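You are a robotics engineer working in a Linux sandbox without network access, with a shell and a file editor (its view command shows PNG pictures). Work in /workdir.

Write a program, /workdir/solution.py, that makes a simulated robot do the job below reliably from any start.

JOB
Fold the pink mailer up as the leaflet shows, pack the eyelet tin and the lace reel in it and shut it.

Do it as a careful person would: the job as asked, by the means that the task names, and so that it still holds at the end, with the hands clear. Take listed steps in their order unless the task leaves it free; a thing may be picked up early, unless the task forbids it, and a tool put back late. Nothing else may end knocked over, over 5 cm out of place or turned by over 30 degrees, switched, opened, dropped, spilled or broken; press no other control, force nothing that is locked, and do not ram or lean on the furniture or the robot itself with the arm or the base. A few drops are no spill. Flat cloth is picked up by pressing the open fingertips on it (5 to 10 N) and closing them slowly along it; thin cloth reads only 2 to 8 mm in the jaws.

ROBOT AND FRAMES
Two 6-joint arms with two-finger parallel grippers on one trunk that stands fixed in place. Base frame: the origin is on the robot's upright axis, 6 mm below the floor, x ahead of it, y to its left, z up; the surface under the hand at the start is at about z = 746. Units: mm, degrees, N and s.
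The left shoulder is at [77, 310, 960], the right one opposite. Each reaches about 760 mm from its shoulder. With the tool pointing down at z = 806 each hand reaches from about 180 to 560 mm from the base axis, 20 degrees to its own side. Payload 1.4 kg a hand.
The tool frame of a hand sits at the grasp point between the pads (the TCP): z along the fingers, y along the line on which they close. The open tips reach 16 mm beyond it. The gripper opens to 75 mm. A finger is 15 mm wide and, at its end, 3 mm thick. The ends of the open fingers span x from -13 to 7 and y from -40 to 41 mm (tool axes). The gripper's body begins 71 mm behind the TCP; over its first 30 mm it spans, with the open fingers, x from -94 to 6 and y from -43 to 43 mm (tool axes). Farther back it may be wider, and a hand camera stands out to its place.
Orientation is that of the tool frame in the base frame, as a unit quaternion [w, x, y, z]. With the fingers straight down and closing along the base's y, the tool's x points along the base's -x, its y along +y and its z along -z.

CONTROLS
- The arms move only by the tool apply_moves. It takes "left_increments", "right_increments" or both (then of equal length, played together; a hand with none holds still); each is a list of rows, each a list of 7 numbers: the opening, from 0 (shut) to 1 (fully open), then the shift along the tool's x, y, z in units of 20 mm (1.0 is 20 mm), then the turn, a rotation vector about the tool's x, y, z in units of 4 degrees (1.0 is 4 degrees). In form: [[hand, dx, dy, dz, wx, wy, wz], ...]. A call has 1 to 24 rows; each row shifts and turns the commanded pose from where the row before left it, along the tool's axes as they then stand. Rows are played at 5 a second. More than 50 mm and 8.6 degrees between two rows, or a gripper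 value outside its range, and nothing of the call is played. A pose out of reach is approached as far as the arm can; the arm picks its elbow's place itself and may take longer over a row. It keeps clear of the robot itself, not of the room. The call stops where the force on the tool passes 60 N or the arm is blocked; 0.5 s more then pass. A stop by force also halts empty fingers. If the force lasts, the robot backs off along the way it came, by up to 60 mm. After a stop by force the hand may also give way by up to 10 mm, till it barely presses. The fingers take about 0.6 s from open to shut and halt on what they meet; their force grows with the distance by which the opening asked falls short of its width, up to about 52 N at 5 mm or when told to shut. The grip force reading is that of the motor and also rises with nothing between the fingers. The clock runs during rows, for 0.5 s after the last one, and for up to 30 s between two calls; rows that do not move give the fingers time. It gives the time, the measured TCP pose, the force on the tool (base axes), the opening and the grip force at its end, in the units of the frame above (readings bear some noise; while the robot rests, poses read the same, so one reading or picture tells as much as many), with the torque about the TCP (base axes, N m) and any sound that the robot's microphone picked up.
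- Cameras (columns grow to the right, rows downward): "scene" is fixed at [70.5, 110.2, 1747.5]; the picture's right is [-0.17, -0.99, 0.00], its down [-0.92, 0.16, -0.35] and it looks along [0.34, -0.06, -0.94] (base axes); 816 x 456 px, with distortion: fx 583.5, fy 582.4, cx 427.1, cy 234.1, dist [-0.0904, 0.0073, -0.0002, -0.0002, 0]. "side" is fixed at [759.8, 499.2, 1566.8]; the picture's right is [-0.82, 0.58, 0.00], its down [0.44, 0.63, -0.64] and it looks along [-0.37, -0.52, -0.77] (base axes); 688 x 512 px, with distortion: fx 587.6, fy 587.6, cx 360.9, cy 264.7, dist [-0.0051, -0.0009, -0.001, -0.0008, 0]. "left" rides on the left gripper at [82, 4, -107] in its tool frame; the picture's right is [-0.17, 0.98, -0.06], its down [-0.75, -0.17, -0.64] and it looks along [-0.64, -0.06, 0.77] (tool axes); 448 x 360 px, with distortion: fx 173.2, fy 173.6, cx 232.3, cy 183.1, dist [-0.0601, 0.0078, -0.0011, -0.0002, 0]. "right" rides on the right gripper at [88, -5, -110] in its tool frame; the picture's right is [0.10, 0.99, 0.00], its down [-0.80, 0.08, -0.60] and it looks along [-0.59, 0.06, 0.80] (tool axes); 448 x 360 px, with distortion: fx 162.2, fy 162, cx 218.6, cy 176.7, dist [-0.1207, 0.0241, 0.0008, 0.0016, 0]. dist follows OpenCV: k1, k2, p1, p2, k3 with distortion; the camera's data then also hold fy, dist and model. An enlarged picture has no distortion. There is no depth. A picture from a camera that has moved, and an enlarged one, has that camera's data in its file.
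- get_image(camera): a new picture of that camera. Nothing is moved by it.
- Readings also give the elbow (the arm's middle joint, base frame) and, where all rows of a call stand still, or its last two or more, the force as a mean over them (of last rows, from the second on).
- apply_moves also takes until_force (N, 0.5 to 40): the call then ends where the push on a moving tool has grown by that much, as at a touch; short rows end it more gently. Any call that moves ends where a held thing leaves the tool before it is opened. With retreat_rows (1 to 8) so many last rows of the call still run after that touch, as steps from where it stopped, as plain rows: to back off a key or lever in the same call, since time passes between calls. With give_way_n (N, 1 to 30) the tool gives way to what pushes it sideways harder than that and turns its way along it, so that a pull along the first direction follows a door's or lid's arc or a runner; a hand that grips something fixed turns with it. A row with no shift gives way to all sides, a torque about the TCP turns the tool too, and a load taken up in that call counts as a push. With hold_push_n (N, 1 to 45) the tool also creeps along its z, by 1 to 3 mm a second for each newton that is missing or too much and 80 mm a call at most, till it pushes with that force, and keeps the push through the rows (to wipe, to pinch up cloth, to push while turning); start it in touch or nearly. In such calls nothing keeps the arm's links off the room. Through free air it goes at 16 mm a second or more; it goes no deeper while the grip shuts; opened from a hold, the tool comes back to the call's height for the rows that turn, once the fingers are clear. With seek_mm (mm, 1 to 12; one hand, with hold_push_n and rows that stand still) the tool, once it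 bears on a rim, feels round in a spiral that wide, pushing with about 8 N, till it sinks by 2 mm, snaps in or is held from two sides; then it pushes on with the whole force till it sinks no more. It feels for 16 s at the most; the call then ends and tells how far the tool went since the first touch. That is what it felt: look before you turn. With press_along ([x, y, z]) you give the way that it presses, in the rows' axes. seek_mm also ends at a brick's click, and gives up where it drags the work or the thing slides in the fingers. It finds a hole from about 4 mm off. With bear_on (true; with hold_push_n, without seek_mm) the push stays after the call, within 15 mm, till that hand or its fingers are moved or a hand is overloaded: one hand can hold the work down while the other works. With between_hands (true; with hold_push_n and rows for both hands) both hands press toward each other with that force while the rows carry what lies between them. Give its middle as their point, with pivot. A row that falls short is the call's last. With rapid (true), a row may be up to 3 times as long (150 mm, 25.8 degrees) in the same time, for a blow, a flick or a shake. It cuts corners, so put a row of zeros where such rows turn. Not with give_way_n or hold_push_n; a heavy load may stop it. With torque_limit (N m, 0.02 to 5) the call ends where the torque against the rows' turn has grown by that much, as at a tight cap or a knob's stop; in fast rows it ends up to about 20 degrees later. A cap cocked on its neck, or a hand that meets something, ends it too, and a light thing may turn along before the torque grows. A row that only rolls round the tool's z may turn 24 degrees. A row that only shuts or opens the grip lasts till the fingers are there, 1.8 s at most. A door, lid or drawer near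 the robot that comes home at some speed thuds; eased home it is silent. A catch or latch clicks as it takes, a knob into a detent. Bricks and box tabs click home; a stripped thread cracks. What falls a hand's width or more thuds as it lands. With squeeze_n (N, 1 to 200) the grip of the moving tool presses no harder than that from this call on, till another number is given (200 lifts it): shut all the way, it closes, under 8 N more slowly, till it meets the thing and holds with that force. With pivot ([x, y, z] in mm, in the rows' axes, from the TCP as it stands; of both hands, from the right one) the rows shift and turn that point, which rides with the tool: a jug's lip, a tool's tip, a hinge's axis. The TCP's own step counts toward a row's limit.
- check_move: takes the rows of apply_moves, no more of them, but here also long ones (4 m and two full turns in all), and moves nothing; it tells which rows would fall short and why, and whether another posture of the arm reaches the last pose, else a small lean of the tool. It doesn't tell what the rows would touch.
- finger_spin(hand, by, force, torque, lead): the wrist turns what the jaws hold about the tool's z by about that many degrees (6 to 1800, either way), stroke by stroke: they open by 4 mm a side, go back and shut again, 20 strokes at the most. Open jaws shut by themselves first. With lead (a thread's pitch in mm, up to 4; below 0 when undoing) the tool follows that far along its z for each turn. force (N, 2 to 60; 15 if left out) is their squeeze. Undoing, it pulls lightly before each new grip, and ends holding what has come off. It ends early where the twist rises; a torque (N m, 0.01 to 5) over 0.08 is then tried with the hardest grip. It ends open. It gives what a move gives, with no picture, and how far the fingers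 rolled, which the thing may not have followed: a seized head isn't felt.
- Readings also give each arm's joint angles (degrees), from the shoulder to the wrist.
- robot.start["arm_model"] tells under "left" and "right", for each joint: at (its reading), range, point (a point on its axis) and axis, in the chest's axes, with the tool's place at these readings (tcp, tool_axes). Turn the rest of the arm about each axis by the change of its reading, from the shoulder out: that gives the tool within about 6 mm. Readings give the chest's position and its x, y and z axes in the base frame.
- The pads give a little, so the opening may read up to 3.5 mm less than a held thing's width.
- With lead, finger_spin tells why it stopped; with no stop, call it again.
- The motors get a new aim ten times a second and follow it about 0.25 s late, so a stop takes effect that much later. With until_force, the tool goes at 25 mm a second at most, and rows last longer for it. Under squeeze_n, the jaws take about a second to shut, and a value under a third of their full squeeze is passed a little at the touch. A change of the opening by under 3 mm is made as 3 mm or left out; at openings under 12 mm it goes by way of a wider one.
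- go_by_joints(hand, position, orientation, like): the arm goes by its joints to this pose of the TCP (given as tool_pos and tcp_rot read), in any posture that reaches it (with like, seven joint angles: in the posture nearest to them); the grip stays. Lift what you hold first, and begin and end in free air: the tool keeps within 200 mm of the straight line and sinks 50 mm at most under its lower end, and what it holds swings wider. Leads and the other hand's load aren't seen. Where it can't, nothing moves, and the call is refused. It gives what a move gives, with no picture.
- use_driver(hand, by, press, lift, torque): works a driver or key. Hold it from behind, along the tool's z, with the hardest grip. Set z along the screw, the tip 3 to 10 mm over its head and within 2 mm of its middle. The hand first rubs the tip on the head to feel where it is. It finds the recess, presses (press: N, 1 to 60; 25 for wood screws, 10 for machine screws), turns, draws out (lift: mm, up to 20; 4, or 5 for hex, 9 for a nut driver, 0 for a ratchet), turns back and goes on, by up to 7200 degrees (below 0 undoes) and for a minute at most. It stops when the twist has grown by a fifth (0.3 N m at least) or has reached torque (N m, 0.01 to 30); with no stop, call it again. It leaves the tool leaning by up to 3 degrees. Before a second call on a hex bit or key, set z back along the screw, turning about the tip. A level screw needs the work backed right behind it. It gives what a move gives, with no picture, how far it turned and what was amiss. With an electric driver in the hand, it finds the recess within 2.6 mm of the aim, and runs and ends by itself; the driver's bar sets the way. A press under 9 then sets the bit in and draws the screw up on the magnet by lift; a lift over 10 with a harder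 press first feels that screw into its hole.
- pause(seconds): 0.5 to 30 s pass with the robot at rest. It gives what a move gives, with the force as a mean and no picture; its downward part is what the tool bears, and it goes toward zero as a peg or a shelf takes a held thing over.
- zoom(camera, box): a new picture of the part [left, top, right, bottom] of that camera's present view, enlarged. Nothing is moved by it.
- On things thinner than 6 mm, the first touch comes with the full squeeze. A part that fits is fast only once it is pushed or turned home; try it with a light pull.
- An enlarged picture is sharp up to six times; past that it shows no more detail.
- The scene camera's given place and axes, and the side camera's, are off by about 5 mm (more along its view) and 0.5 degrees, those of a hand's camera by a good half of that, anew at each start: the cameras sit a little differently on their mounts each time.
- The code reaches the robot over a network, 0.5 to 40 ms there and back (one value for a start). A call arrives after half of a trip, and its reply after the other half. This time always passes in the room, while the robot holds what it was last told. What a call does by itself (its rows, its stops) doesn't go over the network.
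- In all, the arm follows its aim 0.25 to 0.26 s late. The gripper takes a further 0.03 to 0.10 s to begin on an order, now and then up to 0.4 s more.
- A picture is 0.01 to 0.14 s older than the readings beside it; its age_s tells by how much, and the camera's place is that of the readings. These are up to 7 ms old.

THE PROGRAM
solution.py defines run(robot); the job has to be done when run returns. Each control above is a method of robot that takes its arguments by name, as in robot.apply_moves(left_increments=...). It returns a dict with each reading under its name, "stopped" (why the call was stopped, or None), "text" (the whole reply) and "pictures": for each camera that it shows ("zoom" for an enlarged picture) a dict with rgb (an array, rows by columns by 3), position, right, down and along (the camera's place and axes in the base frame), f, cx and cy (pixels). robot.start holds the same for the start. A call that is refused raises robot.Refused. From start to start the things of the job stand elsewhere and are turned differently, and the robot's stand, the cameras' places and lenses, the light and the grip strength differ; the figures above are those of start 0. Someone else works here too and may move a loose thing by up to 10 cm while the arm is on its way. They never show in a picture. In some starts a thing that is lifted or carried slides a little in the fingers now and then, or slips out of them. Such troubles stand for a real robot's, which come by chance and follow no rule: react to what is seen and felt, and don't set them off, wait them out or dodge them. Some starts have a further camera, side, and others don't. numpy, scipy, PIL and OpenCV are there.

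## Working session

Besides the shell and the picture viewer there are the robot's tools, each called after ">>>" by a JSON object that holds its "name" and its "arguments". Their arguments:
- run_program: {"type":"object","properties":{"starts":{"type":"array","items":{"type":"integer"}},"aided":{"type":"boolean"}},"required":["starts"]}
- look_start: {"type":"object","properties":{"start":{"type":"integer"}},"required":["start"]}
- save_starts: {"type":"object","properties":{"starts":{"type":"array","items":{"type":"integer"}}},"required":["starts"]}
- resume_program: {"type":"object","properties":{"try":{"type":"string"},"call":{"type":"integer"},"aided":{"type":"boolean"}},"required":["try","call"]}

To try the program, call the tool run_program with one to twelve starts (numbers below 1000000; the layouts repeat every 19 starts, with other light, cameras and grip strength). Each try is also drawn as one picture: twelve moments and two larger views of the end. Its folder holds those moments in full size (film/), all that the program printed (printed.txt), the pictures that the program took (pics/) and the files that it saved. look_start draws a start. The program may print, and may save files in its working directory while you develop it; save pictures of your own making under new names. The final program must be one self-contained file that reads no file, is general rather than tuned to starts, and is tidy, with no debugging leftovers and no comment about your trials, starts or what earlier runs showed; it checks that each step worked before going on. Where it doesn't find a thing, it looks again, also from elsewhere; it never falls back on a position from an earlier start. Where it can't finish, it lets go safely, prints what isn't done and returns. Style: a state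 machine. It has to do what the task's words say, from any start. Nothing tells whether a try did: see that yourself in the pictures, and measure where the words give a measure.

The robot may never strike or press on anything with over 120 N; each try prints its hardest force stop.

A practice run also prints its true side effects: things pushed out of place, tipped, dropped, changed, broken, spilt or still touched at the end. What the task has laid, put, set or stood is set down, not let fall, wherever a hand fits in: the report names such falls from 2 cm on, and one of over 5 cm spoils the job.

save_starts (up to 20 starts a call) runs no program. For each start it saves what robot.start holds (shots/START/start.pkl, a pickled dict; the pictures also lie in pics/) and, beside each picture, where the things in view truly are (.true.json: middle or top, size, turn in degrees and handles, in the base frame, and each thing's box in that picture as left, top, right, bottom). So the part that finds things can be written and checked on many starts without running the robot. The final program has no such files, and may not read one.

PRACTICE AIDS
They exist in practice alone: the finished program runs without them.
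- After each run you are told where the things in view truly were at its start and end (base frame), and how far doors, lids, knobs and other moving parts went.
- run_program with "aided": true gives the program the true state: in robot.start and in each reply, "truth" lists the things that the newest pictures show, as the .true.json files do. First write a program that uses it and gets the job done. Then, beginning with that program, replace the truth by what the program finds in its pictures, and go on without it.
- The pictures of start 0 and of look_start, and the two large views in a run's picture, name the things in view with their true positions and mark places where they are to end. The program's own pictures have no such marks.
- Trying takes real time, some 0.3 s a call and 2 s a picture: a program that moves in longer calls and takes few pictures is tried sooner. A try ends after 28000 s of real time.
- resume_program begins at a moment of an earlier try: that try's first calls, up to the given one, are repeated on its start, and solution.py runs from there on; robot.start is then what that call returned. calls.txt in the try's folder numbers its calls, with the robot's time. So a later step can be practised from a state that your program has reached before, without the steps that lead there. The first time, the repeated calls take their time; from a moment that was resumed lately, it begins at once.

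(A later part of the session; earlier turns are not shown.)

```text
truly, at the end (base frame, mm): pink mailer middle [367.0, -25.0, 740.0], turned -89.0 degrees; pink mailer inside top [371.0, -25.0, 741.0], turned -89.0 degrees; lace reel middle [370.0, 4.0, 750.0], turned 98.0 degrees; yellow baby t-shirt middle [483.0, -269.0, 758.0], its own corners (two of the hem, then the upper outer ends) [[443.0, -360.0, 740.0], [487.0, -333.0, 758.0], [592.0, -326.0, 740.0], [427.0, -190.0, 739.0]], the middle of its top edge [574.0, -278.0, 746.0], 26% lying open; pink mailer left wall top middle [366.0, 50.0, 801.0], turned to 94.8 degrees (shut 90.0, open 0.0); pink mailer right wall top middle [368.0, -101.0, 801.0], turned to 87.5 degrees (shut 90.0, open 0.0); pink mailer left outer wall middle [366.0, 53.0, 771.0], turned to 89.6 degrees (shut 90.0, open 0.0); pink mailer right outer wall middle [368.0, -104.0, 771.0], turned to 89.5 degrees (shut 90.0, open 0.0); pink mailer left back ear middle [393.0, 50.0, 768.0], turned to 89.4 degrees (shut 90.0, open 0.0); pink mailer left inner wall middle [366.0, 46.0, 771.0], turned to 84.5 degrees (shut 90.0, open 0.0); pink mailer right inner wall middle [368.0, -97.0, 772.0], turned to 91.8 degrees (shut 90.0, open 0.0); pink mailer left lid wing middle [368.0, 39.0, 777.0], turned to 95.7 degrees (shut 90.0, open 0.0); pink mailer right lid wing middle [369.0, -91.0, 777.0], turned to 93.4 degrees (shut 90.0, open 0.0); pink mailer left front ear middle [338.0, 50.0, 769.0], turned to 89.4 degrees (shut 90.0, open 0.0); pink mailer right front ear middle [340.0, -101.0, 769.0], turned to 89.4 degrees (shut 90.0, open 0.0); pink mailer lid middle [367.0, -25.0, 799.0], turned to 91.5 degrees (shut 90.0, open 0.0)
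truly, parts that move: pink mailer left wall top turns from 90 (shut) to 0 (open) degrees: -0 at the start, -0 to 95 on the way, 94.8 at the end; pink mailer left outer wall turns from 90 (shut) to 0 (open) degrees: -0 at the start, -0 to 91.4 on the way, 89.6 at the end; pink mailer left inner wall turns from 90 (shut) to 0 (open) degrees: -0 at the start, -0 to 109.1 on the way, 84.5 at the end; pink mailer left front ear turns from 90 (shut) to 0 (open) degrees: -0 at the start, -16.4 to 172 on the way, 89.4 at the end; pink mailer left back ear turns from 90 (shut) to 0 (open) degrees: 0 at the start, 0 to 172 on the way, 89.4 at the end; pink mailer front wall turns from 90 (shut) to 0 (open) degrees: 0 at the start, 0 to 142.3 on the way, 89.1 at the end; pink mailer back wall turns from 90 (shut) to 0 (open) degrees: -0 at the start, -0 to 91.7 on the way, 91.2 at the end; pink mailer left lid wing turns from 90 (shut) to 0 (open) degrees: 0 at the start, -0.2 to 171.9 on the way, 95.7 at the end
left: [] front=89 back=91 lid=92 flap=88 lfe=89 lbe=89 lw=96 lo=90 lt=95 li=84 rfe=89 rbe=89 rw=93 ro=90 rt=88 ri=92

start 219: the program ran to its end; ended at 1142 s after 570 calls; force stops 0; side effects: none; picture: runs/128_start219/film.png
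truly, at the start (base frame, mm): pink mailer middle [471.0, 31.0, 738.0], turned -86.0 degrees; eyelet tin middle [659.0, 291.0, 745.0], turned 55.0 degrees; pink mailer inside top [475.0, 31.0, 739.0], turned -86.0 degrees; lace reel middle [635.0, -157.0, 745.0], turned -143.0 degrees; yellow baby t-shirt middle [428.0, -422.0, 758.0], its own corners (two of the hem, then the upper outer ends) [[366.0, -500.0, 738.0], [416.0, -486.0, 758.0], [520.0, -504.0, 739.0], [393.0, -329.0, 737.0]], the middle of its top edge [514.0, -453.0, 744.0], 26% lying open; spacer strip middle [346.0, 470.0, 748.0], turned -34.0 degrees; spacer strip middle [349.0, 516.0, 748.0], turned -32.0 degrees; board rest middle [361.0, 540.0, 741.0], turned -22.0 degrees; spacer strip middle [389.0, 612.0, 748.0], turned -14.0 degrees; spacer strip middle [423.0, 558.0, 745.0], turned -12.0 degrees; book page middle [385.0, 336.0, 749.0], turned -119.0 degrees; spacer strip middle [387.0, 650.0, 748.0], turned -1.0 degrees; board rest middle [423.0, 315.0, 741.0], turned -119.0 degrees; book page middle [461.0, 293.0, 749.0], turned -119.0 degrees; book back board middle [529.0, 551.0, 759.0], turned -91.0 degrees; book page middle [412.0, 744.0, 750.0], turned -91.0 degrees
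truly, at the end (base frame, mm): pink mailer middle [380.0, -45.0, 738.0], turned -92.0 degrees; eyelet tin middle [388.0, -16.0, 748.0], turned -5.0 degrees; pink mailer inside top [384.0, -45.0, 739.0], turned -92.0 degrees; lace reel middle [383.0, -72.0, 748.0], turned -165.0 degrees; book page middle [461.0, 293.0, 749.0], turned -119.0 degrees; board rest middle [423.0, 315.0, 741.0], turned -119.0 degrees; yellow baby t-shirt middle [428.0, -422.0, 758.0], its own corners (two of the hem, then the upper outer ends) [[366.0, -500.0, 738.0], [416.0, -486.0, 758.0], [520.0, -504.0, 739.0], [393.0, -329.0, 737.0]], the middle of its top edge [514.0, -453.0, 744.0], 26% lying open; book page middle [385.0, 336.0, 749.0], turned -119.0 degrees; pink mailer right wall top middle [378.0, -120.0, 799.0], turned to 88.5 degrees (shut 90.0, open 0.0); pink mailer left wall top middle [382.0, 30.0, 799.0], turned to 94.8 degrees (shut 90.0, open 0.0); pink mailer right outer wall middle [378.0, -124.0, 769.0], turned to 89.5 degrees (shut 90.0, open 0.0); pink mailer right back ear middle [405.0, -121.0, 766.0], turned to 89.4 degrees (shut 90.0, open 0.0); pink mailer left outer wall middle [382.0, 33.0, 769.0], turned to 89.6 degrees (shut 90.0, open 0.0); pink mailer left back ear middle [409.0, 29.0, 766.0], turned to 89.4 degrees (shut 90.0, open 0.0); pink mailer right inner wall middle [378.0, -117.0, 769.0], turned to 90.8 degrees (shut 90.0, open 0.0); pink mailer left inner wall middle [382.0, 26.0, 769.0], turned to 84.5 degrees (shut 90.0, open 0.0)
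truly, parts that move: pink mailer left inner wall turns from 90 (shut) to 0 (open) degrees: -0 at the start, -0 to 109.4 on the way, 84.5 at the end; pink mailer left wall top turns from 90 (shut) to 0 (open) degrees: -0 at the start, -0 to 95.2 on the way, 94.8 at the end; pink mailer left outer wall turns from 90 (shut) to 0 (open) degrees: -0 at the start, -0 to 91.1 on the way, 89.6 at the end; pink mailer left back ear turns from 90 (shut) to 0 (open) degrees: 0 at the start, 0 to 172 on the way, 89.4 at the end; pink mailer left front ear turns from 90 (shut) to 0 (open) degrees: -0 at the start, -14.2 to 172 on the way, 89.4 at the end; pink mailer left lid wing turns from 90 (shut) to 0 (open) degrees: 0 at the start, -0.1 to 172 on the way, 96.3 at the end; pink mailer back wall turns from 90 (shut) to 0 (open) degrees: -0 at the start, -0 to 91.3 on the way, 91.3 at the end; pink mailer lid turns from 90 (shut) to 0 (open) degrees: -0 at the start, -3.1 to 91.5 on the way, 91.5 at the end
left: [] front=89 back=91 lid=92 flap=88 lfe=89 lbe=89 lw=96 lo=90 lt=95 li=84 rfe=89 rbe=89 rw=98 ro=90 rt=88 ri=91

start 223: the program ran to its end; ended at 572 s after 275 calls; force stops 0; side effects: none; picture: runs/128_start223/film.png
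truly, at the start (base frame, mm): pink mailer middle [324.0, 67.0, 738.0], turned -96.0 degrees; eyelet tin middle [473.0, -219.0, 746.0], turned -71.0 degrees; pink mailer inside top [328.0, 66.0, 740.0], turned -96.0 degrees; lace reel middle [494.0, 256.0, 745.0], turned 87.0 degrees; yellow baby t-shirt middle [420.0, -443.0, 758.0], its own corners (two of the hem, then the upper outer ends) [[376.0, -532.0, 738.0], [422.0, -508.0, 759.0], [527.0, -502.0, 740.0], [366.0, -359.0, 738.0]], the middle of its top edge [511.0, -454.0, 745.0], 26% lying open; spacer strip middle [173.0, 475.0, 749.0], turned 4.0 degrees; board rest middle [184.0, 506.0, 742.0], turned 24.0 degrees; spacer strip middle [156.0, 511.0, 749.0], turned 3.0 degrees; book back board middle [307.0, 529.0, 760.0], turned -79.0 degrees; spacer strip middle [184.0, 404.0, 747.0], turned 11.0 degrees; spacer strip middle [137.0, 574.0, 749.0], turned 6.0 degrees; spacer strip middle [146.0, 598.0, 749.0], turned 11.0 degrees; thumb nut middle [389.0, 450.0, 743.0], turned 114.0 degrees; book page middle [230.0, 313.0, 750.0], turned -87.0 degrees; thumb nut middle [391.0, 406.0, 743.0], turned 110.0 degrees; board rest middle [277.0, 315.0, 742.0], turned -87.0 degrees
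truly, at the end (base frame, mm): pink mailer middle [316.0, -45.0, 738.0], turned -89.0 degrees; eyelet tin middle [493.0, -287.0, 746.0], turned -179.0 degrees; pink mailer inside top [320.0, -45.0, 740.0], turned -89.0 degrees; lace reel middle [494.0, 256.0, 745.0], turned 87.0 degrees; pink mailer right inner wall middle [318.0, -220.0, 739.0], turned to 0.1 degrees (shut 90.0, open 0.0); pink mailer left inner wall middle [313.0, 131.0, 739.0], turned to -0.0 degrees (shut 90.0, open 0.0); book page middle [323.0, 316.0, 750.0], turned -88.0 degrees; pink mailer right wall top middle [318.0, -187.0, 739.0], turned to 0.2 degrees (shut 90.0, open 0.0); pink mailer left wall top middle [314.0, 98.0, 739.0], turned to -0.0 degrees (shut 90.0, open 0.0); board rest middle [277.0, 315.0, 742.0], turned -87.0 degrees; pink mailer left lid wing middle [442.0, 46.0, 813.0], turned to 0.1 degrees (shut 90.0, open 0.0); pink mailer right lid wing middle [444.0, -132.0, 813.0], turned to 0.2 degrees (shut 90.0, open 0.0); pink mailer right outer wall middle [317.0, -154.0, 738.0], turned to 0.2 degrees (shut 90.0, open 0.0); pink mailer left outer wall middle [314.0, 64.0, 738.0], turned to 0.2 degrees (shut 90.0, open 0.0); pink mailer left back ear middle [370.0, 33.0, 774.0], turned to 85.7 degrees (shut 90.0, open 0.0); pink mailer right back ear middle [372.0, -119.0, 774.0], turned to 89.7 degrees (shut 90.0, open 0.0)
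truly, parts that move: pink mailer left inner wall turns from 90 (shut) to 0 (open) degrees: -0 at the start, -0 to -0 on the way, -0 at the end; pink mailer left wall top turns from 90 (shut) to 0 (open) degrees: -0 at the start, -0 to -0 on the way, -0 at the end; pink mailer left outer wall turns from 90 (shut) to 0 (open) degrees: -0 at the start, -0.4 to 1 on the way, 0.2 at the end; pink mailer left back ear turns from 90 (shut) to 0 (open) degrees: 0 at the start, 0 to 172 on the way, 85.7 at the end; pink mailer left front ear turns from 90 (shut) to 0 (open) degrees: -0 at the start, -0 to -0 on the way, -0 at the end; pink mailer left lid wing turns from 90 (shut) to 0 (open) degrees: 0 at the start, 0 to 0.1 on the way, 0.1 at the end; pink mailer back wall turns from 90 (shut) to 0 (open) degrees: -0 at the start, -0 to 89.1 on the way, 43.5 at the end; pink mailer lid turns from 90 (shut) to 0 (open) degrees: -0 at the start, -1 to 0.6 on the way, 0.2 at the end
left: ['lift the front wall'] front=45 back=44 lbe=86 rbe=90

start 224: the program ran to its end; ended at 1165 s after 539 calls; force stops 0; side effects: none; picture: runs/128_start224/film.png
truly, at the start (base frame, mm): pink mailer middle [438.0, 26.0, 746.0], turned -141.0 degrees; eyelet tin middle [664.0, 92.0, 753.0], turned -6.0 degrees; pink mailer inside top [440.0, 23.0, 748.0], turned -141.0 degrees; lace reel middle [388.0, -167.0, 753.0], turned 140.0 degrees; pink mailer front wall middle [388.0, 88.0, 746.0], turned to 0.0 degrees (shut 90.0, open 0.0); pink mailer right front ear middle [314.0, 26.0, 746.0], turned to -0.0 degrees (shut 90.0, open 0.0); pink mailer right inner wall middle [301.0, -85.0, 746.0], turned to -0.0 degrees (shut 90.0, open 0.0); pink mailer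 right wall top middle [327.0, -64.0, 746.0], turned to -0.0 degrees (shut 90.0, open 0.0); pink mailer right outer wall middle [353.0, -43.0, 746.0], turned to -0.0 degrees (shut 90.0, open 0.0); pink mailer left front ear middle [463.0, 148.0, 746.0], turned to -0.0 degrees (shut 90.0, open 0.0); pink mailer right back ear middle [412.0, -95.0, 746.0], turned to 0.0 degrees (shut 90.0, open 0.0); book page middle [408.0, 289.0, 758.0], turned -114.0 degrees; board rest middle [450.0, 271.0, 749.0], turned -114.0 degrees; pink mailer right lid wing middle [468.0, -152.0, 746.0], turned to 0.0 degrees (shut 90.0, open 0.0); book page middle [491.0, 252.0, 758.0], turned -114.0 degrees; pink mailer left outer wall middle [522.0, 95.0, 746.0], turned to -0.0 degrees (shut 90.0, open 0.0)
truly, at the end (base frame, mm): pink mailer middle [376.0, -25.0, 746.0], turned -97.0 degrees; eyelet tin middle [373.0, 2.0, 756.0], turned -9.0 degrees; pink mailer inside top [380.0, -25.0, 748.0], turned -97.0 degrees; lace reel middle [373.0, -53.0, 756.0], turned 118.0 degrees; book page middle [408.0, 289.0, 758.0], turned -114.0 degrees; board rest middle [450.0, 271.0, 749.0], turned -114.0 degrees; book page middle [491.0, 252.0, 758.0], turned -114.0 degrees; pink mailer left wall top middle [384.0, 50.0, 807.0], turned to 94.8 degrees (shut 90.0, open 0.0); pink mailer right wall top middle [367.0, -99.0, 807.0], turned to 86.1 degrees (shut 90.0, open 0.0); pink mailer right back ear middle [394.0, -102.0, 775.0], turned to 90.0 degrees (shut 90.0, open 0.0); pink mailer left outer wall middle [385.0, 53.0, 777.0], turned to 89.6 degrees (shut 90.0, open 0.0); pink mailer right outer wall middle [366.0, -102.0, 777.0], turned to 89.6 degrees (shut 90.0, open 0.0); pink mailer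 left back ear middle [411.0, 47.0, 775.0], turned to 89.6 degrees (shut 90.0, open 0.0); pink mailer left inner wall middle [384.0, 46.0, 777.0], turned to 84.5 degrees (shut 90.0, open 0.0); pink mailer left front ear middle [357.0, 53.0, 775.0], turned to 89.8 degrees (shut 90.0, open 0.0); pink mailer right inner wall middle [367.0, -95.0, 778.0], turned to 93.2 degrees (shut 90.0, open 0.0)
truly, parts that move: pink mailer front wall turns from 90 (shut) to 0 (open) degrees: 0 at the start, 0 to 141.2 on the way, 89.1 at the end; pink mailer right front ear turns from 90 (shut) to 0 (open) degrees: -0 at the start, -13.2 to 172 on the way, 90 at the end; pink mailer right inner wall turns from 90 (shut) to 0 (open) degrees: -0 at the start, -0 to 109.6 on the way, 93.2 at the end; pink mailer right wall top turns from 90 (shut) to 0 (open) degrees: -0 at the start, -0 to 98.9 on the way, 86.1 at the end; pink mailer right outer wall turns from 90 (shut) to 0 (open) degrees: -0 at the start, -0 to 90.7 on the way, 89.6 at the end; pink mailer left front ear turns from 90 (shut) to 0 (open) degrees: -0 at the start, -13.2 to 172 on the way, 89.8 at the end; pink mailer right back ear turns from 90 (shut) to 0 (open) degrees: 0 at the start, 0 to 172 on the way, 90 at the end; pink mailer right lid wing turns from 90 (shut) to 0 (open) degrees: 0 at the start, -1.3 to 169.3 on the way, 97.7 at the end
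left: [] front=89 back=91 lid=92 flap=88 lfe=90 lbe=90 lw=98 lo=90 lt=95 li=84 rfe=90 rbe=90 rw=98 ro=90 rt=86 ri=93

start 225: the program ran to its end; ended at 1070 s after 504 calls; force stops 0; side effects: none; picture: runs/128_start225/film.png
truly, at the start (base frame, mm): pink mailer middle [435.0, -28.0, 736.0], turned -73.0 degrees; eyelet tin middle [622.0, 224.0, 742.0], turned -160.0 degrees; pink mailer inside top [439.0, -27.0, 737.0], turned -73.0 degrees; lace reel middle [619.0, -188.0, 744.0], turned 49.0 degrees; spacer strip middle [298.0, 478.0, 746.0], turned 11.0 degrees; spacer strip middle [303.0, 453.0, 746.0], turned 18.0 degrees; spacer strip middle [294.0, 517.0, 746.0], turned 0.0 degrees; board rest middle [281.0, 533.0, 739.0], turned 11.0 degrees; book page middle [301.0, 338.0, 748.0], turned -135.0 degrees; spacer strip middle [272.0, 580.0, 746.0], turned 11.0 degrees; spacer strip middle [264.0, 627.0, 746.0], turned 11.0 degrees; yellow baby t-shirt middle [528.0, -412.0, 755.0], its own corners (two of the hem, then the upper outer ends) [[483.0, -501.0, 736.0], [529.0, -478.0, 756.0], [634.0, -473.0, 737.0], [474.0, -328.0, 735.0]], the middle of its top edge [618.0, -425.0, 742.0], 26% lying open; board rest middle [334.0, 304.0, 739.0], turned -135.0 degrees; thumb nut middle [444.0, 424.0, 740.0], turned 156.0 degrees; book back board middle [424.0, 560.0, 758.0], turned -79.0 degrees; book page middle [367.0, 270.0, 748.0], turned -135.0 degrees
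truly, at the end (base frame, mm): pink mailer middle [370.0, -43.0, 736.0], turned -94.0 degrees; eyelet tin middle [370.0, -13.0, 745.0], turned 175.0 degrees; pink mailer inside top [374.0, -43.0, 737.0], turned -94.0 degrees; lace reel middle [367.0, -71.0, 747.0], turned 39.0 degrees; book page middle [367.0, 270.0, 748.0], turned -135.0 degrees; board rest middle [334.0, 304.0, 739.0], turned -135.0 degrees; pink mailer right wall top middle [365.0, -118.0, 797.0], turned to 86.9 degrees (shut 90.0, open 0.0); pink mailer right back ear middle [392.0, -120.0, 764.0], turned to 90.0 degrees (shut 90.0, open 0.0); pink mailer left wall top middle [375.0, 32.0, 797.0], turned to 87.4 degrees (shut 90.0, open 0.0); pink mailer right outer wall middle [364.0, -121.0, 766.0], turned to 89.6 degrees (shut 90.0, open 0.0); pink mailer right inner wall middle [365.0, -114.0, 767.0], turned to 92.4 degrees (shut 90.0, open 0.0); pink mailer right lid wing middle [367.0, -108.0, 773.0], turned to 95.5 degrees (shut 90.0, open 0.0); pink mailer left outer wall middle [375.0, 35.0, 766.0], turned to 89.6 degrees (shut 90.0, open 0.0); pink mailer right front ear middle [337.0, -116.0, 765.0], turned to 90.0 degrees (shut 90.0, open 0.0); pink mailer left back ear middle [402.0, 30.0, 764.0], turned to 89.9 degrees (shut 90.0, open 0.0); pink mailer left inner wall middle [375.0, 28.0, 767.0], turned to 91.9 degrees (shut 90.0, open 0.0)
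truly, parts that move: pink mailer left inner wall turns from 90 (shut) to 0 (open) degrees: -0 at the start, -0 to 110.2 on the way, 91.9 at the end; pink mailer left wall top turns from 90 (shut) to 0 (open) degrees: -0 at the start, -0 to 95.5 on the way, 87.4 at the end; pink mailer left outer wall turns from 90 (shut) to 0 (open) degrees: -0 at the start, -0 to 91.4 on the way, 89.6 at the end; pink mailer left back ear turns from 90 (shut) to 0 (open) degrees: 0 at the start, 0 to 172 on the way, 89.9 at the end; pink mailer left front ear turns from 90 (shut) to 0 (open) degrees: -0 at the start, -10.3 to 172 on the way, 89.7 at the end; pink mailer left lid wing turns from 90 (shut) to 0 (open) degrees: 0 at the start, 0 to 164.4 on the way, 96.8 at the end; pink mailer back wall turns from 90 (shut) to 0 (open) degrees: -0 at the start, -0 to 91.3 on the way, 91.3 at the end; pink mailer front wall turns from 90 (shut) to 0 (open) degrees: 0 at the start, 0 to 139.9 on the way, 89.1 at the end
left: [] front=89 back=91 lid=92 flap=88 lfe=90 lbe=90 lw=97 lo=90 lt=87 li=92 rfe=90 rbe=90 rw=96 ro=90 rt=87 ri=92

start 226: the program ran to its end; ended at 1078 s after 518 calls; force stops 0; side effects: none; picture: runs/128_start226/film.png
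truly, at the start (base frame, mm): pink mailer middle [390.0, 85.0, 742.0], turned -95.0 degrees; eyelet tin middle [589.0, 230.0, 749.0], turned 172.0 degrees; pink mailer inside top [394.0, 85.0, 743.0], turned -95.0 degrees; lace reel middle [491.0, -199.0, 750.0], turned -46.0 degrees; yellow baby t-shirt middle [426.0, -413.0, 762.0], its own corners (two of the hem, then the upper outer ends) [[361.0, -489.0, 742.0], [412.0, -477.0, 762.0], [515.0, -497.0, 743.0], [393.0, -319.0, 741.0]], the middle of its top edge [511.0, -447.0, 749.0], 26% lying open; spacer strip middle [404.0, 564.0, 753.0], turned -3.0 degrees; spacer strip middle [402.0, 521.0, 753.0], turned -3.0 degrees; spacer strip middle [406.0, 606.0, 753.0], turned -3.0 degrees; board rest middle [409.0, 585.0, 746.0], turned 15.0 degrees; spacer strip middle [408.0, 648.0, 753.0], turned -3.0 degrees; spacer strip middle [400.0, 478.0, 747.0], turned -1.0 degrees; book page middle [374.0, 368.0, 754.0], turned -81.0 degrees; board rest middle [420.0, 376.0, 746.0], turned -81.0 degrees; book page middle [467.0, 384.0, 754.0], turned -81.0 degrees; book page middle [474.0, 753.0, 753.0], turned -90.0 degrees; book back board middle [549.0, 557.0, 762.0], turned -93.0 degrees
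truly, at the end (base frame, mm): pink mailer middle [411.0, -32.0, 742.0], turned -89.0 degrees; eyelet tin middle [408.0, -1.0, 752.0], turned -180.0 degrees; pink mailer inside top [415.0, -32.0, 743.0], turned -89.0 degrees; lace reel middle [412.0, -63.0, 753.0], turned -57.0 degrees; yellow baby t-shirt middle [426.0, -413.0, 762.0], its own corners (two of the hem, then the upper outer ends) [[361.0, -489.0, 742.0], [412.0, -477.0, 762.0], [515.0, -497.0, 743.0], [393.0, -319.0, 741.0]], the middle of its top edge [511.0, -447.0, 749.0], 26% lying open; pink mailer right wall top middle [412.0, -107.0, 803.0], turned to 87.1 degrees (shut 90.0, open 0.0); pink mailer left wall top middle [409.0, 43.0, 803.0], turned to 94.9 degrees (shut 90.0, open 0.0); pink mailer left outer wall middle [409.0, 46.0, 773.0], turned to 89.6 degrees (shut 90.0, open 0.0); pink mailer right outer wall middle [412.0, -111.0, 773.0], turned to 89.5 degrees (shut 90.0, open 0.0); pink mailer left back ear middle [436.0, 44.0, 770.0], turned to 89.4 degrees (shut 90.0, open 0.0); pink mailer right back ear middle [439.0, -107.0, 770.0], turned to 89.4 degrees (shut 90.0, open 0.0); pink mailer right inner wall middle [412.0, -104.0, 774.0], turned to 92.2 degrees (shut 90.0, open 0.0); pink mailer left inner wall middle [409.0, 39.0, 773.0], turned to 84.4 degrees (shut 90.0, open 0.0); pink mailer right front ear middle [384.0, -108.0, 771.0], turned to 89.4 degrees (shut 90.0, open 0.0); pink mailer right lid wing middle [413.0, -96.0, 779.0], turned to 98.0 degrees (shut 90.0, open 0.0); book page middle [374.0, 368.0, 754.0], turned -81.0 degrees
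truly, parts that move: pink mailer left inner wall turns from 90 (shut) to 0 (open) degrees: -0 at the start, -0 to 108.9 on the way, 84.4 at the end; pink mailer left front ear turns from 90 (shut) to 0 (open) degrees: -0 at the start, -14.5 to 172 on the way, 89.4 at the end; pink mailer left wall top turns from 90 (shut) to 0 (open) degrees: -0 at the start, -0 to 95.2 on the way, 94.9 at the end; pink mailer left outer wall turns from 90 (shut) to 0 (open) degrees: -0 at the start, -0 to 91.1 on the way, 89.6 at the end; pink mailer left back ear turns from 90 (shut) to 0 (open) degrees: 0 at the start, 0 to 172 on the way, 89.4 at the end; pink mailer left lid wing turns from 90 (shut) to 0 (open) degrees: 0 at the start, -1.5 to 169.8 on the way, 100 at the end; pink mailer back wall turns from 90 (shut) to 0 (open) degrees: -0 at the start, -0.1 to 91.3 on the way, 91.3 at the end; pink mailer lid turns from 90 (shut) to 0 (open) degrees: -0 at the start, -4.3 to 91.5 on the way, 91.5 at the end
left: [] front=89 back=91 lid=92 flap=88 lfe=89 lbe=89 lw=100 lo=90 lt=95 li=84 rfe=89 rbe=89 rw=98 ro=90 rt=87 ri=92

start 227: the program ran to its end; ended at 1041 s after 503 calls; force stops 0; side effects: none; picture: runs/128_start227/film.png
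truly, at the start (base frame, mm): pink mailer middle [304.0, 71.0, 734.0], turned -125.0 degrees; eyelet tin middle [524.0, 195.0, 742.0], turned -126.0 degrees; pink mailer inside top [307.0, 69.0, 736.0], turned -125.0 degrees; lace reel middle [372.0, -297.0, 742.0], turned 16.0 degrees; pink mailer left outer wall middle [366.0, 161.0, 734.0], turned to -0.0 degrees (shut 90.0, open 0.0); pink mailer left wall top middle [386.0, 188.0, 734.0], turned to -0.0 degrees (shut 90.0, open 0.0); pink mailer right back ear middle [312.0, -52.0, 734.0], turned to 0.0 degrees (shut 90.0, open 0.0); pink mailer right lid wing middle [381.0, -92.0, 734.0], turned to 0.0 degrees (shut 90.0, open 0.0); pink mailer left back ear middle [423.0, 105.0, 734.0], turned to 0.0 degrees (shut 90.0, open 0.0); pink mailer left inner wall middle [405.0, 215.0, 734.0], turned to -0.0 degrees (shut 90.0, open 0.0); pink mailer left front ear middle [295.0, 195.0, 734.0], turned to -0.0 degrees (shut 90.0, open 0.0); pink mailer right wall top middle [221.0, -45.0, 734.0], turned to -0.0 degrees (shut 90.0, open 0.0); pink mailer right outer wall middle [241.0, -18.0, 734.0], turned to -0.0 degrees (shut 90.0, open 0.0); pink mailer right inner wall middle [202.0, -72.0, 734.0], turned to -0.0 degrees (shut 90.0, open 0.0); pink mailer back wall middle [369.0, 26.0, 734.0], turned to -0.0 degrees (shut 90.0, open 0.0); pink mailer front wall middle [239.0, 117.0, 734.0], turned to 0.0 degrees (shut 90.0, open 0.0)
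truly, at the end (base frame, mm): pink mailer middle [402.0, -27.0, 734.0], turned -88.0 degrees; pink mailer inside top [406.0, -26.0, 736.0], turned -88.0 degrees; lace reel middle [406.0, -57.0, 745.0], turned 21.0 degrees; book page middle [388.0, 314.0, 747.0], turned -105.0 degrees; pink mailer right wall top middle [404.0, -102.0, 796.0], turned to 87.5 degrees (shut 90.0, open 0.0); pink mailer left wall top middle [399.0, 49.0, 795.0], turned to 94.8 degrees (shut 90.0, open 0.0); pink mailer right outer wall middle [405.0, -105.0, 765.0], turned to 89.5 degrees (shut 90.0, open 0.0); board rest middle [343.0, 326.0, 738.0], turned -105.0 degrees; pink mailer left outer wall middle [399.0, 52.0, 765.0], turned to 89.6 degrees (shut 90.0, open 0.0); pink mailer left back ear middle [426.0, 49.0, 763.0], turned to 89.4 degrees (shut 90.0, open 0.0); pink mailer right back ear middle [431.0, -101.0, 763.0], turned to 89.4 degrees (shut 90.0, open 0.0); thumb nut middle [544.0, 310.0, 739.0], turned 60.0 degrees; pink mailer right inner wall middle [404.0, -98.0, 766.0], turned to 91.8 degrees (shut 90.0, open 0.0); pink mailer left inner wall middle [399.0, 45.0, 765.0], turned to 84.5 degrees (shut 90.0, open 0.0); pink mailer right lid wing middle [406.0, -92.0, 771.0], turned to 94.1 degrees (shut 90.0, open 0.0); pink mailer left lid wing middle [401.0, 38.0, 771.0], turned to 95.5 degrees (shut 90.0, open 0.0)
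truly, parts that move: pink mailer left outer wall turns from 90 (shut) to 0 (open) degrees: -0 at the start, -0 to 90.8 on the way, 89.6 at the end; pink mailer left wall top turns from 90 (shut) to 0 (open) degrees: -0 at the start, -0 to 95 on the way, 94.8 at the end; pink mailer right back ear turns from 90 (shut) to 0 (open) degrees: 0 at the start, 0 to 172 on the way, 89.4 at the end; pink mailer right lid wing turns from 90 (shut) to 0 (open) degrees: 0 at the start, 0 to 162.3 on the way, 94.1 at the end; pink mailer left back ear turns from 90 (shut) to 0 (open) degrees: 0 at the start, 0 to 172 on the way, 89.4 at the end; pink mailer left inner wall turns from 90 (shut) to 0 (open) degrees: -0 at the start, -0 to 109.9 on the way, 84.5 at the end; pink mailer left front ear turns from 90 (shut) to 0 (open) degrees: -0 at the start, -19.2 to 172 on the way, 89.4 at the end; pink mailer right wall top turns from 90 (shut) to 0 (open) degrees: -0 at the start, -0 to 99.6 on the way, 87.5 at the end
left: [] front=89 back=91 lid=92 flap=88 lfe=89 lbe=89 lw=96 lo=90 lt=95 li=84 rfe=89 rbe=89 rw=94 ro=90 rt=88 ri=92
```

```bash
cd /workdir && python3 tools/sum.py 128_start223 | fold -w 230 | head -100
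```

```text
## 128_start223 left: ['lift the front wall'] front=45 back=44 lbe=86 rbe=90
0 find blank (332,65,-7) reel 0.94 [503 253] -0 tin 0.78 [481 -221] 108 err [4 2]; 58 fold a first ear | ((L,(40,65),0,0),0) (332,65,-7) lbe=106 rbe=2 | (350,-50,0); 76 shift | (L,15) (349,-46,0) lbe=94; 84 calibrate anew (349,-46
,-0); 139 fold R back ear (348,-46,0) rbe=102; 157 raise back (349,-46,-0) back=24 rbe=92; 168 raise back (348,-48,-1) back=38; 179 lift front (350,-47,-0) base=-2 front=30 back=38; 190 steady back (349,-47,-0) back=45; 201 lift f
ront !! R fingers missed card in pinch (342,-47,0) base=39 front=56 back=38 POSE [13 -1 35] 0 tilt 45; 213 set base down (340,-48,1) base=-2 front=32 | (430,-30,0); 219 move eyelet tin aside | R h109 l38 w39 a0 to [500 -290] 9 tin
 0.79 [481 -222] 110 err [3 1] (339,-49,1) tin 0.79 [500 -290] 1 err [3 1]; 230 lift front !! R fingers missed card in pinch (332,-47,1) base=40 front=53 back=40 POSE [13 -1 35] -1 tilt 44; 242 set base down !! R hand would come t
oo near chest in bend_back_wall>swing_back_wall (331,-47,1) base=-2 front=29 | (350,-50,0); 253 lift front !! R fingers missed card in pinch (323,-47,1) base=41 front=51 back=41 rt=8 POSE [13 -1 35] -0 tilt 45; 265 set base down !
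! R hand would come too near chest in bend_back_wall>swing_back_wall (323,-47,1) base=-2 front=29; 275 end
```

```bash
cd /workdir && wc -l src/*.py && cat src/c_tfit.py && ls runs/128_start223 | head -50
```

```text
   132 src/a_kin.py
    64 src/b_card.py
   142 src/c_see.py
   151 src/c_tfit.py
   114 src/c_utable.py
   236 src/d_arm.py
    77 src/e_cal.py
   168 src/g_job.py
   564 src/h_fold.py
   441 src/i_room.py
   155 src/j_lid.py
   173 src/z_run.py
  2417 total


# ---------------------------------------------------------------- seeing how the mailer is folded

CUT_POINTS, CUT_NORMALS, CUT_PANELS = blank_rim(1.2)
SLAB_CORNERS = np.vstack(SLABS)
SLAB_PANELS = np.repeat(range(len(SLABS)), [len(slab) for slab in SLABS])
SLAB_ENDS = np.cumsum([len(slab) for slab in SLABS])[:-1]
CREASE_RANGE = {'base': (-2, 90), 'back': (-3, 93), 'lid': (-12, 95), 'outer': (-3, 92), 'top': (-5, 99)}
CREASE_RANGES = np.array([CREASE_RANGE.get(name.split()[-1], (-16, 150)) for name in PANELS])


def placed_panels(pose, angles):
    poses = panel_poses(angles)
    return pose @ np.array([poses[name] for name in PANELS])


def on_panels(poses, points):
    return np.einsum('nij,nj->ni', poses[:, :3, :3], points) + poses[:, :3, 3]


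def hidden(points, eye, poses):
    """Which points have a panel between them and the eye."""
    eyes = np.einsum('pi,pij->pj', eye - poses[:, :3, 3], poses[:, :3, :3])[:, None]
    rays = (points - eye) @ poses[:, :3, :3]
    share = -eyes[..., 2] / (rays[..., 2] + 1e-9)
    panels = sample(BLANK_PANELS, np.round(BLANK_PLAN.cells(eyes + share[..., None] * rays)))
    return ((panels == np.arange(1, len(poses) + 1)[:, None]) & (share > 0) & (share < 0.996)).any(0)


class Evidence:
    """What a view tells of the mailer: where it shows pink card and, from above, the card's fluted cut edges."""

    def __init__(self, view, middle, from_above):
        self.view, self.edges = view, None
        around = Plan(middle[:2] - 260, middle[:2] + 260, 8).pixels(view, middle[2])
        around, (red, green, blue) = around[view.holds(around)], cv2.split(view.rgb)
        grey_red, grey_blue = (np.minimum(green * np.percentile(sample((band + 1) / (green + 1), around), share), 255)
                               for band, share in ((red, 30), (blue, 60)))
        redness = np.log((red + 20) / (grey_red + 20)) + 0.42 * np.log(np.maximum(262 - 1.025 * grey_red, 7) / (262 - red))
        brownness = np.log((grey_blue + 20) / (blue + 20))
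        self.card = np.clip((redness - 4 * np.maximum(brownness - 0.025, 0) - 0.17) / 0.08, -1, 1)
        telling = np.clip(4 * green / np.median(sample(green, around)) - 1.2, 0.1, 1)
        self.card = np.maximum(self.card, -telling * ~binary_fill_holes(self.card > 0))
        self.worth = (1 if from_above else 0.4) * (np.linalg.norm(view.pose[:3, 3] - middle) / view.focal[0]) ** 2
        if from_above:
            self.edges = np.clip(np.sqrt(abs(cv2.cornerMinEigenVal(np.log(green + 25), 5))) / 0.1 - 0.25, -1, 1)

    def discount(self, table, arms):
        """Lets pink on the table's clutter count for nothing, and all that the robot's body and arms hide."""
        view, (others, body, hiding) = self.view, np.zeros((3, *self.card.shape), 'f4')
        pixels = view.pixels(np.insert(TABLE_PLAN.xy[table.from_clutter < -4], 2, table.height, 1))
        others[tuple(pixels[view.holds(pixels), ::-1].astype(int).T)] = 1
        edge = TABLE_PLAN.xy[table.from_edge > 0][:, 0].min()
        before_table = np.insert(vec((edge, 600), (edge, -600), (0, -600), (0, 600)), 2, table.height, 1)
        cv2.fillConvexPoly(body, view.pixels(before_table).astype('i4'), 1)
        for arm in arms:
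            for middle, radius in zip(*arm.balls(arm.joints()[0])):
                size = radius * view.focal[0] / np.linalg.norm(middle - view.pose[:3, 3])
                cv2.circle(hiding, view.pixels(middle).astype(int).tolist(), int(size), 1, -1)
        self.card = np.clip(self.card, body - 1, 1 - cv2.dilate(others, disc(2))) * (1 - hiding)
        self.edges *= 1 - hiding

    def outline(self, poses):
        mask = np.zeros(self.card.shape, 'u1')
        pixels = np.clip(self.view.pixels(on_panels(poses[SLAB_PANELS], SLAB_CORNERS)), -2e3, 2e3)
        for corners in np.split(np.round(16 * pixels).astype('i4'), SLAB_ENDS):
            cv2.fillConvexPoly(mask, cv2.convexHull(corners), 1, shift=4)
        return mask

    def fill(self, poses):
        """How surely there is card all over the outline of these panels, from -1 to 1."""
        return cv2.mean(self.card, self.outline(poses) * (self.card != 0))[0]

    def score(self, poses):
        """How well the view bears these poses of the panels out, in square millimetres of card."""
        mask = self.outline(poses)
        score = self.worth * cv2.mean(self.card, mask)[0] * cv2.countNonZero(mask)
        if self.edges is not None:
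            eye, points = self.view.pose[:3, 3], on_panels(poses[CUT_PANELS], CUT_POINTS)
            facing = ((on_panels(poses[CUT_PANELS], CUT_POINTS + CUT_NORMALS) - points) * unit(eye - points)).sum(1)
            points, facing = points[facing > 0], facing[facing > 0]
            pixels = self.view.pixels(points)
            seen = self.view.holds(pixels) & ~hidden(points, eye, poses)
            pixels, facing = pixels[seen], facing[seen]
            crowd = np.maximum(1 - cdist(pixels, pixels) / 6, 0).sum(1)
            score += 50 * sample(self.edges, pixels) @ (facing / crowd) if seen.any() else 0
        return score


def climb(score, start, spread, rounds):
    """Seeks the highest score near a start: tries points round it, and draws their spread after the best ones."""
    chance, best = np.random.default_rng(0), (score(start), start)
    mean, shape = start, np.diag(spread ** 2)
    for _ in range(rounds):
        steps = chance.multivariate_normal(0 * start, shape, 10)
        tried = sorted(((score(x), x) for x in mean + np.vstack([steps, -steps])), key=lambda pair: -pair[0])
        steps = np.array([x for _, x in tried[:5]]) - mean
        mean, shape = mean + steps.mean(0), 0.72 * shape + 0.04 * steps.T @ steps
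        best = max(best, tried[0], key=lambda pair: pair[0])
    return best[1]


def fit_mailer(evidence, pose, guesses, moved):
    """The mailer's pose and crease angles that match the views best, from guesses at the angles.

    The moved creases may be at any angle.
    """
    names = list(PANELS)
    priors = np.array([[0, 0, 0, *map(guess.get, names)] for guess in guesses])
    middle = on_panels(placed_panels(pose, guesses[0])[SLAB_PANELS], SLAB_CORNERS).mean(0)
    cost = vec(0, 0, 0, *(0.3 if name in moved else 6 for name in names))
    base, back, *free = [3 + names.index(name) for name in ('base', 'back', *moved)]

    def shape(x):
        return frame(origin=(*x[:2], 0)) @ about(middle, x[2] * EZ) @ pose, dict(zip(names, x[3:]))

    def score(x):
        poses = placed_panels(*shape(x))
        overbent = abs(x[3:] - np.clip(x[3:], *CREASE_RANGES.T)).sum() + max(x[base] - x[back] - 3, 0)
        return sum(view.score(poses) for view in evidence) - cost @ np.minimum(abs(x - priors).min(0), 40) - 500 * overbent

    def scan(x, axes, *ranges):
        steps = [np.eye(len(x))[axes].T @ step for step in itertools.product(*ranges)]
        return max([x] + [x + step for step in steps], key=score)

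    def refine(x, axes, spread, rounds):
        basis = np.eye(len(x))[axes]
        spreads = spread * np.r_[1, 1, 0.7, [1.5] * (len(axes) - 3)]
        return x + climb(lambda step: score(x + step @ basis), 0 * spreads, spreads, rounds) @ basis

    def locate(prior, yaw, tipped):
        x = np.r_[0, 0, yaw, tipped, prior[4:]]
        for step in (64, 32, 32, 16, 16, 8, 4):
            x = scan(x, [0, 1, 2], (-step, 0, step), (-step, 0, step), (-step / 2, 0, step / 2))
        return x

    starts = [(priors[0], yaw, 0) for yaw in (-60, 60)]
    for prior in np.unique(priors, axis=0):
        starts += [(prior, 0, share * prior[back]) for share in ((0, 0.5, 1) if 10 < prior[back] < 70 else (0,))]
    x = max(itertools.starmap(locate, starts), key=score)
    for spread in (4, 2):
        for axis in free:
            x = scan(x, [axis], np.arange(-12, 150, 4) - x[axis])
        for pair in itertools.combinations(free, 2) if spread > 2 else ():
            x = scan(x, list(pair), *(np.arange(0, 121, 12) - x[axis] for axis in pair))
        x = scan(x, [base], vec(0, x[back] * (x[back] < 70)) - x[base])
        x = refine(x, sorted({0, 1, 2, back, *free, *[base] * int(x[base] > 5)}), spread, 12)
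        for axis in range(4, len(x)):
            x = scan(x, [axis], spread * vec(-7, -5, -3, -2, -1, 1, 2, 3, 5, 7))
    return shape(refine(x, [0, 1, 2] + free, 0.7, 6))
calls.txt
film
film.png
log.txt
look_058.pkl
look_076.pkl
look_084.pkl
look_139.pkl
look_157.pkl
look_168.pkl
look_179.pkl
look_190.pkl
look_201.pkl
look_213.pkl
look_219.pkl
look_230.pkl
look_242.pkl
look_253.pkl
look_265.pkl
look_275.pkl
mark_000.pkl
mark_058.pkl
mark_076.pkl
mark_084.pkl
mark_139.pkl
mark_157.pkl
mark_168.pkl
mark_179.pkl
mark_190.pkl
mark_201.pkl
mark_213.pkl
mark_219.pkl
mark_230.pkl
mark_242.pkl
mark_253.pkl
mark_265.pkl
mark_275.pkl
pics
printed.txt
solution.py
```

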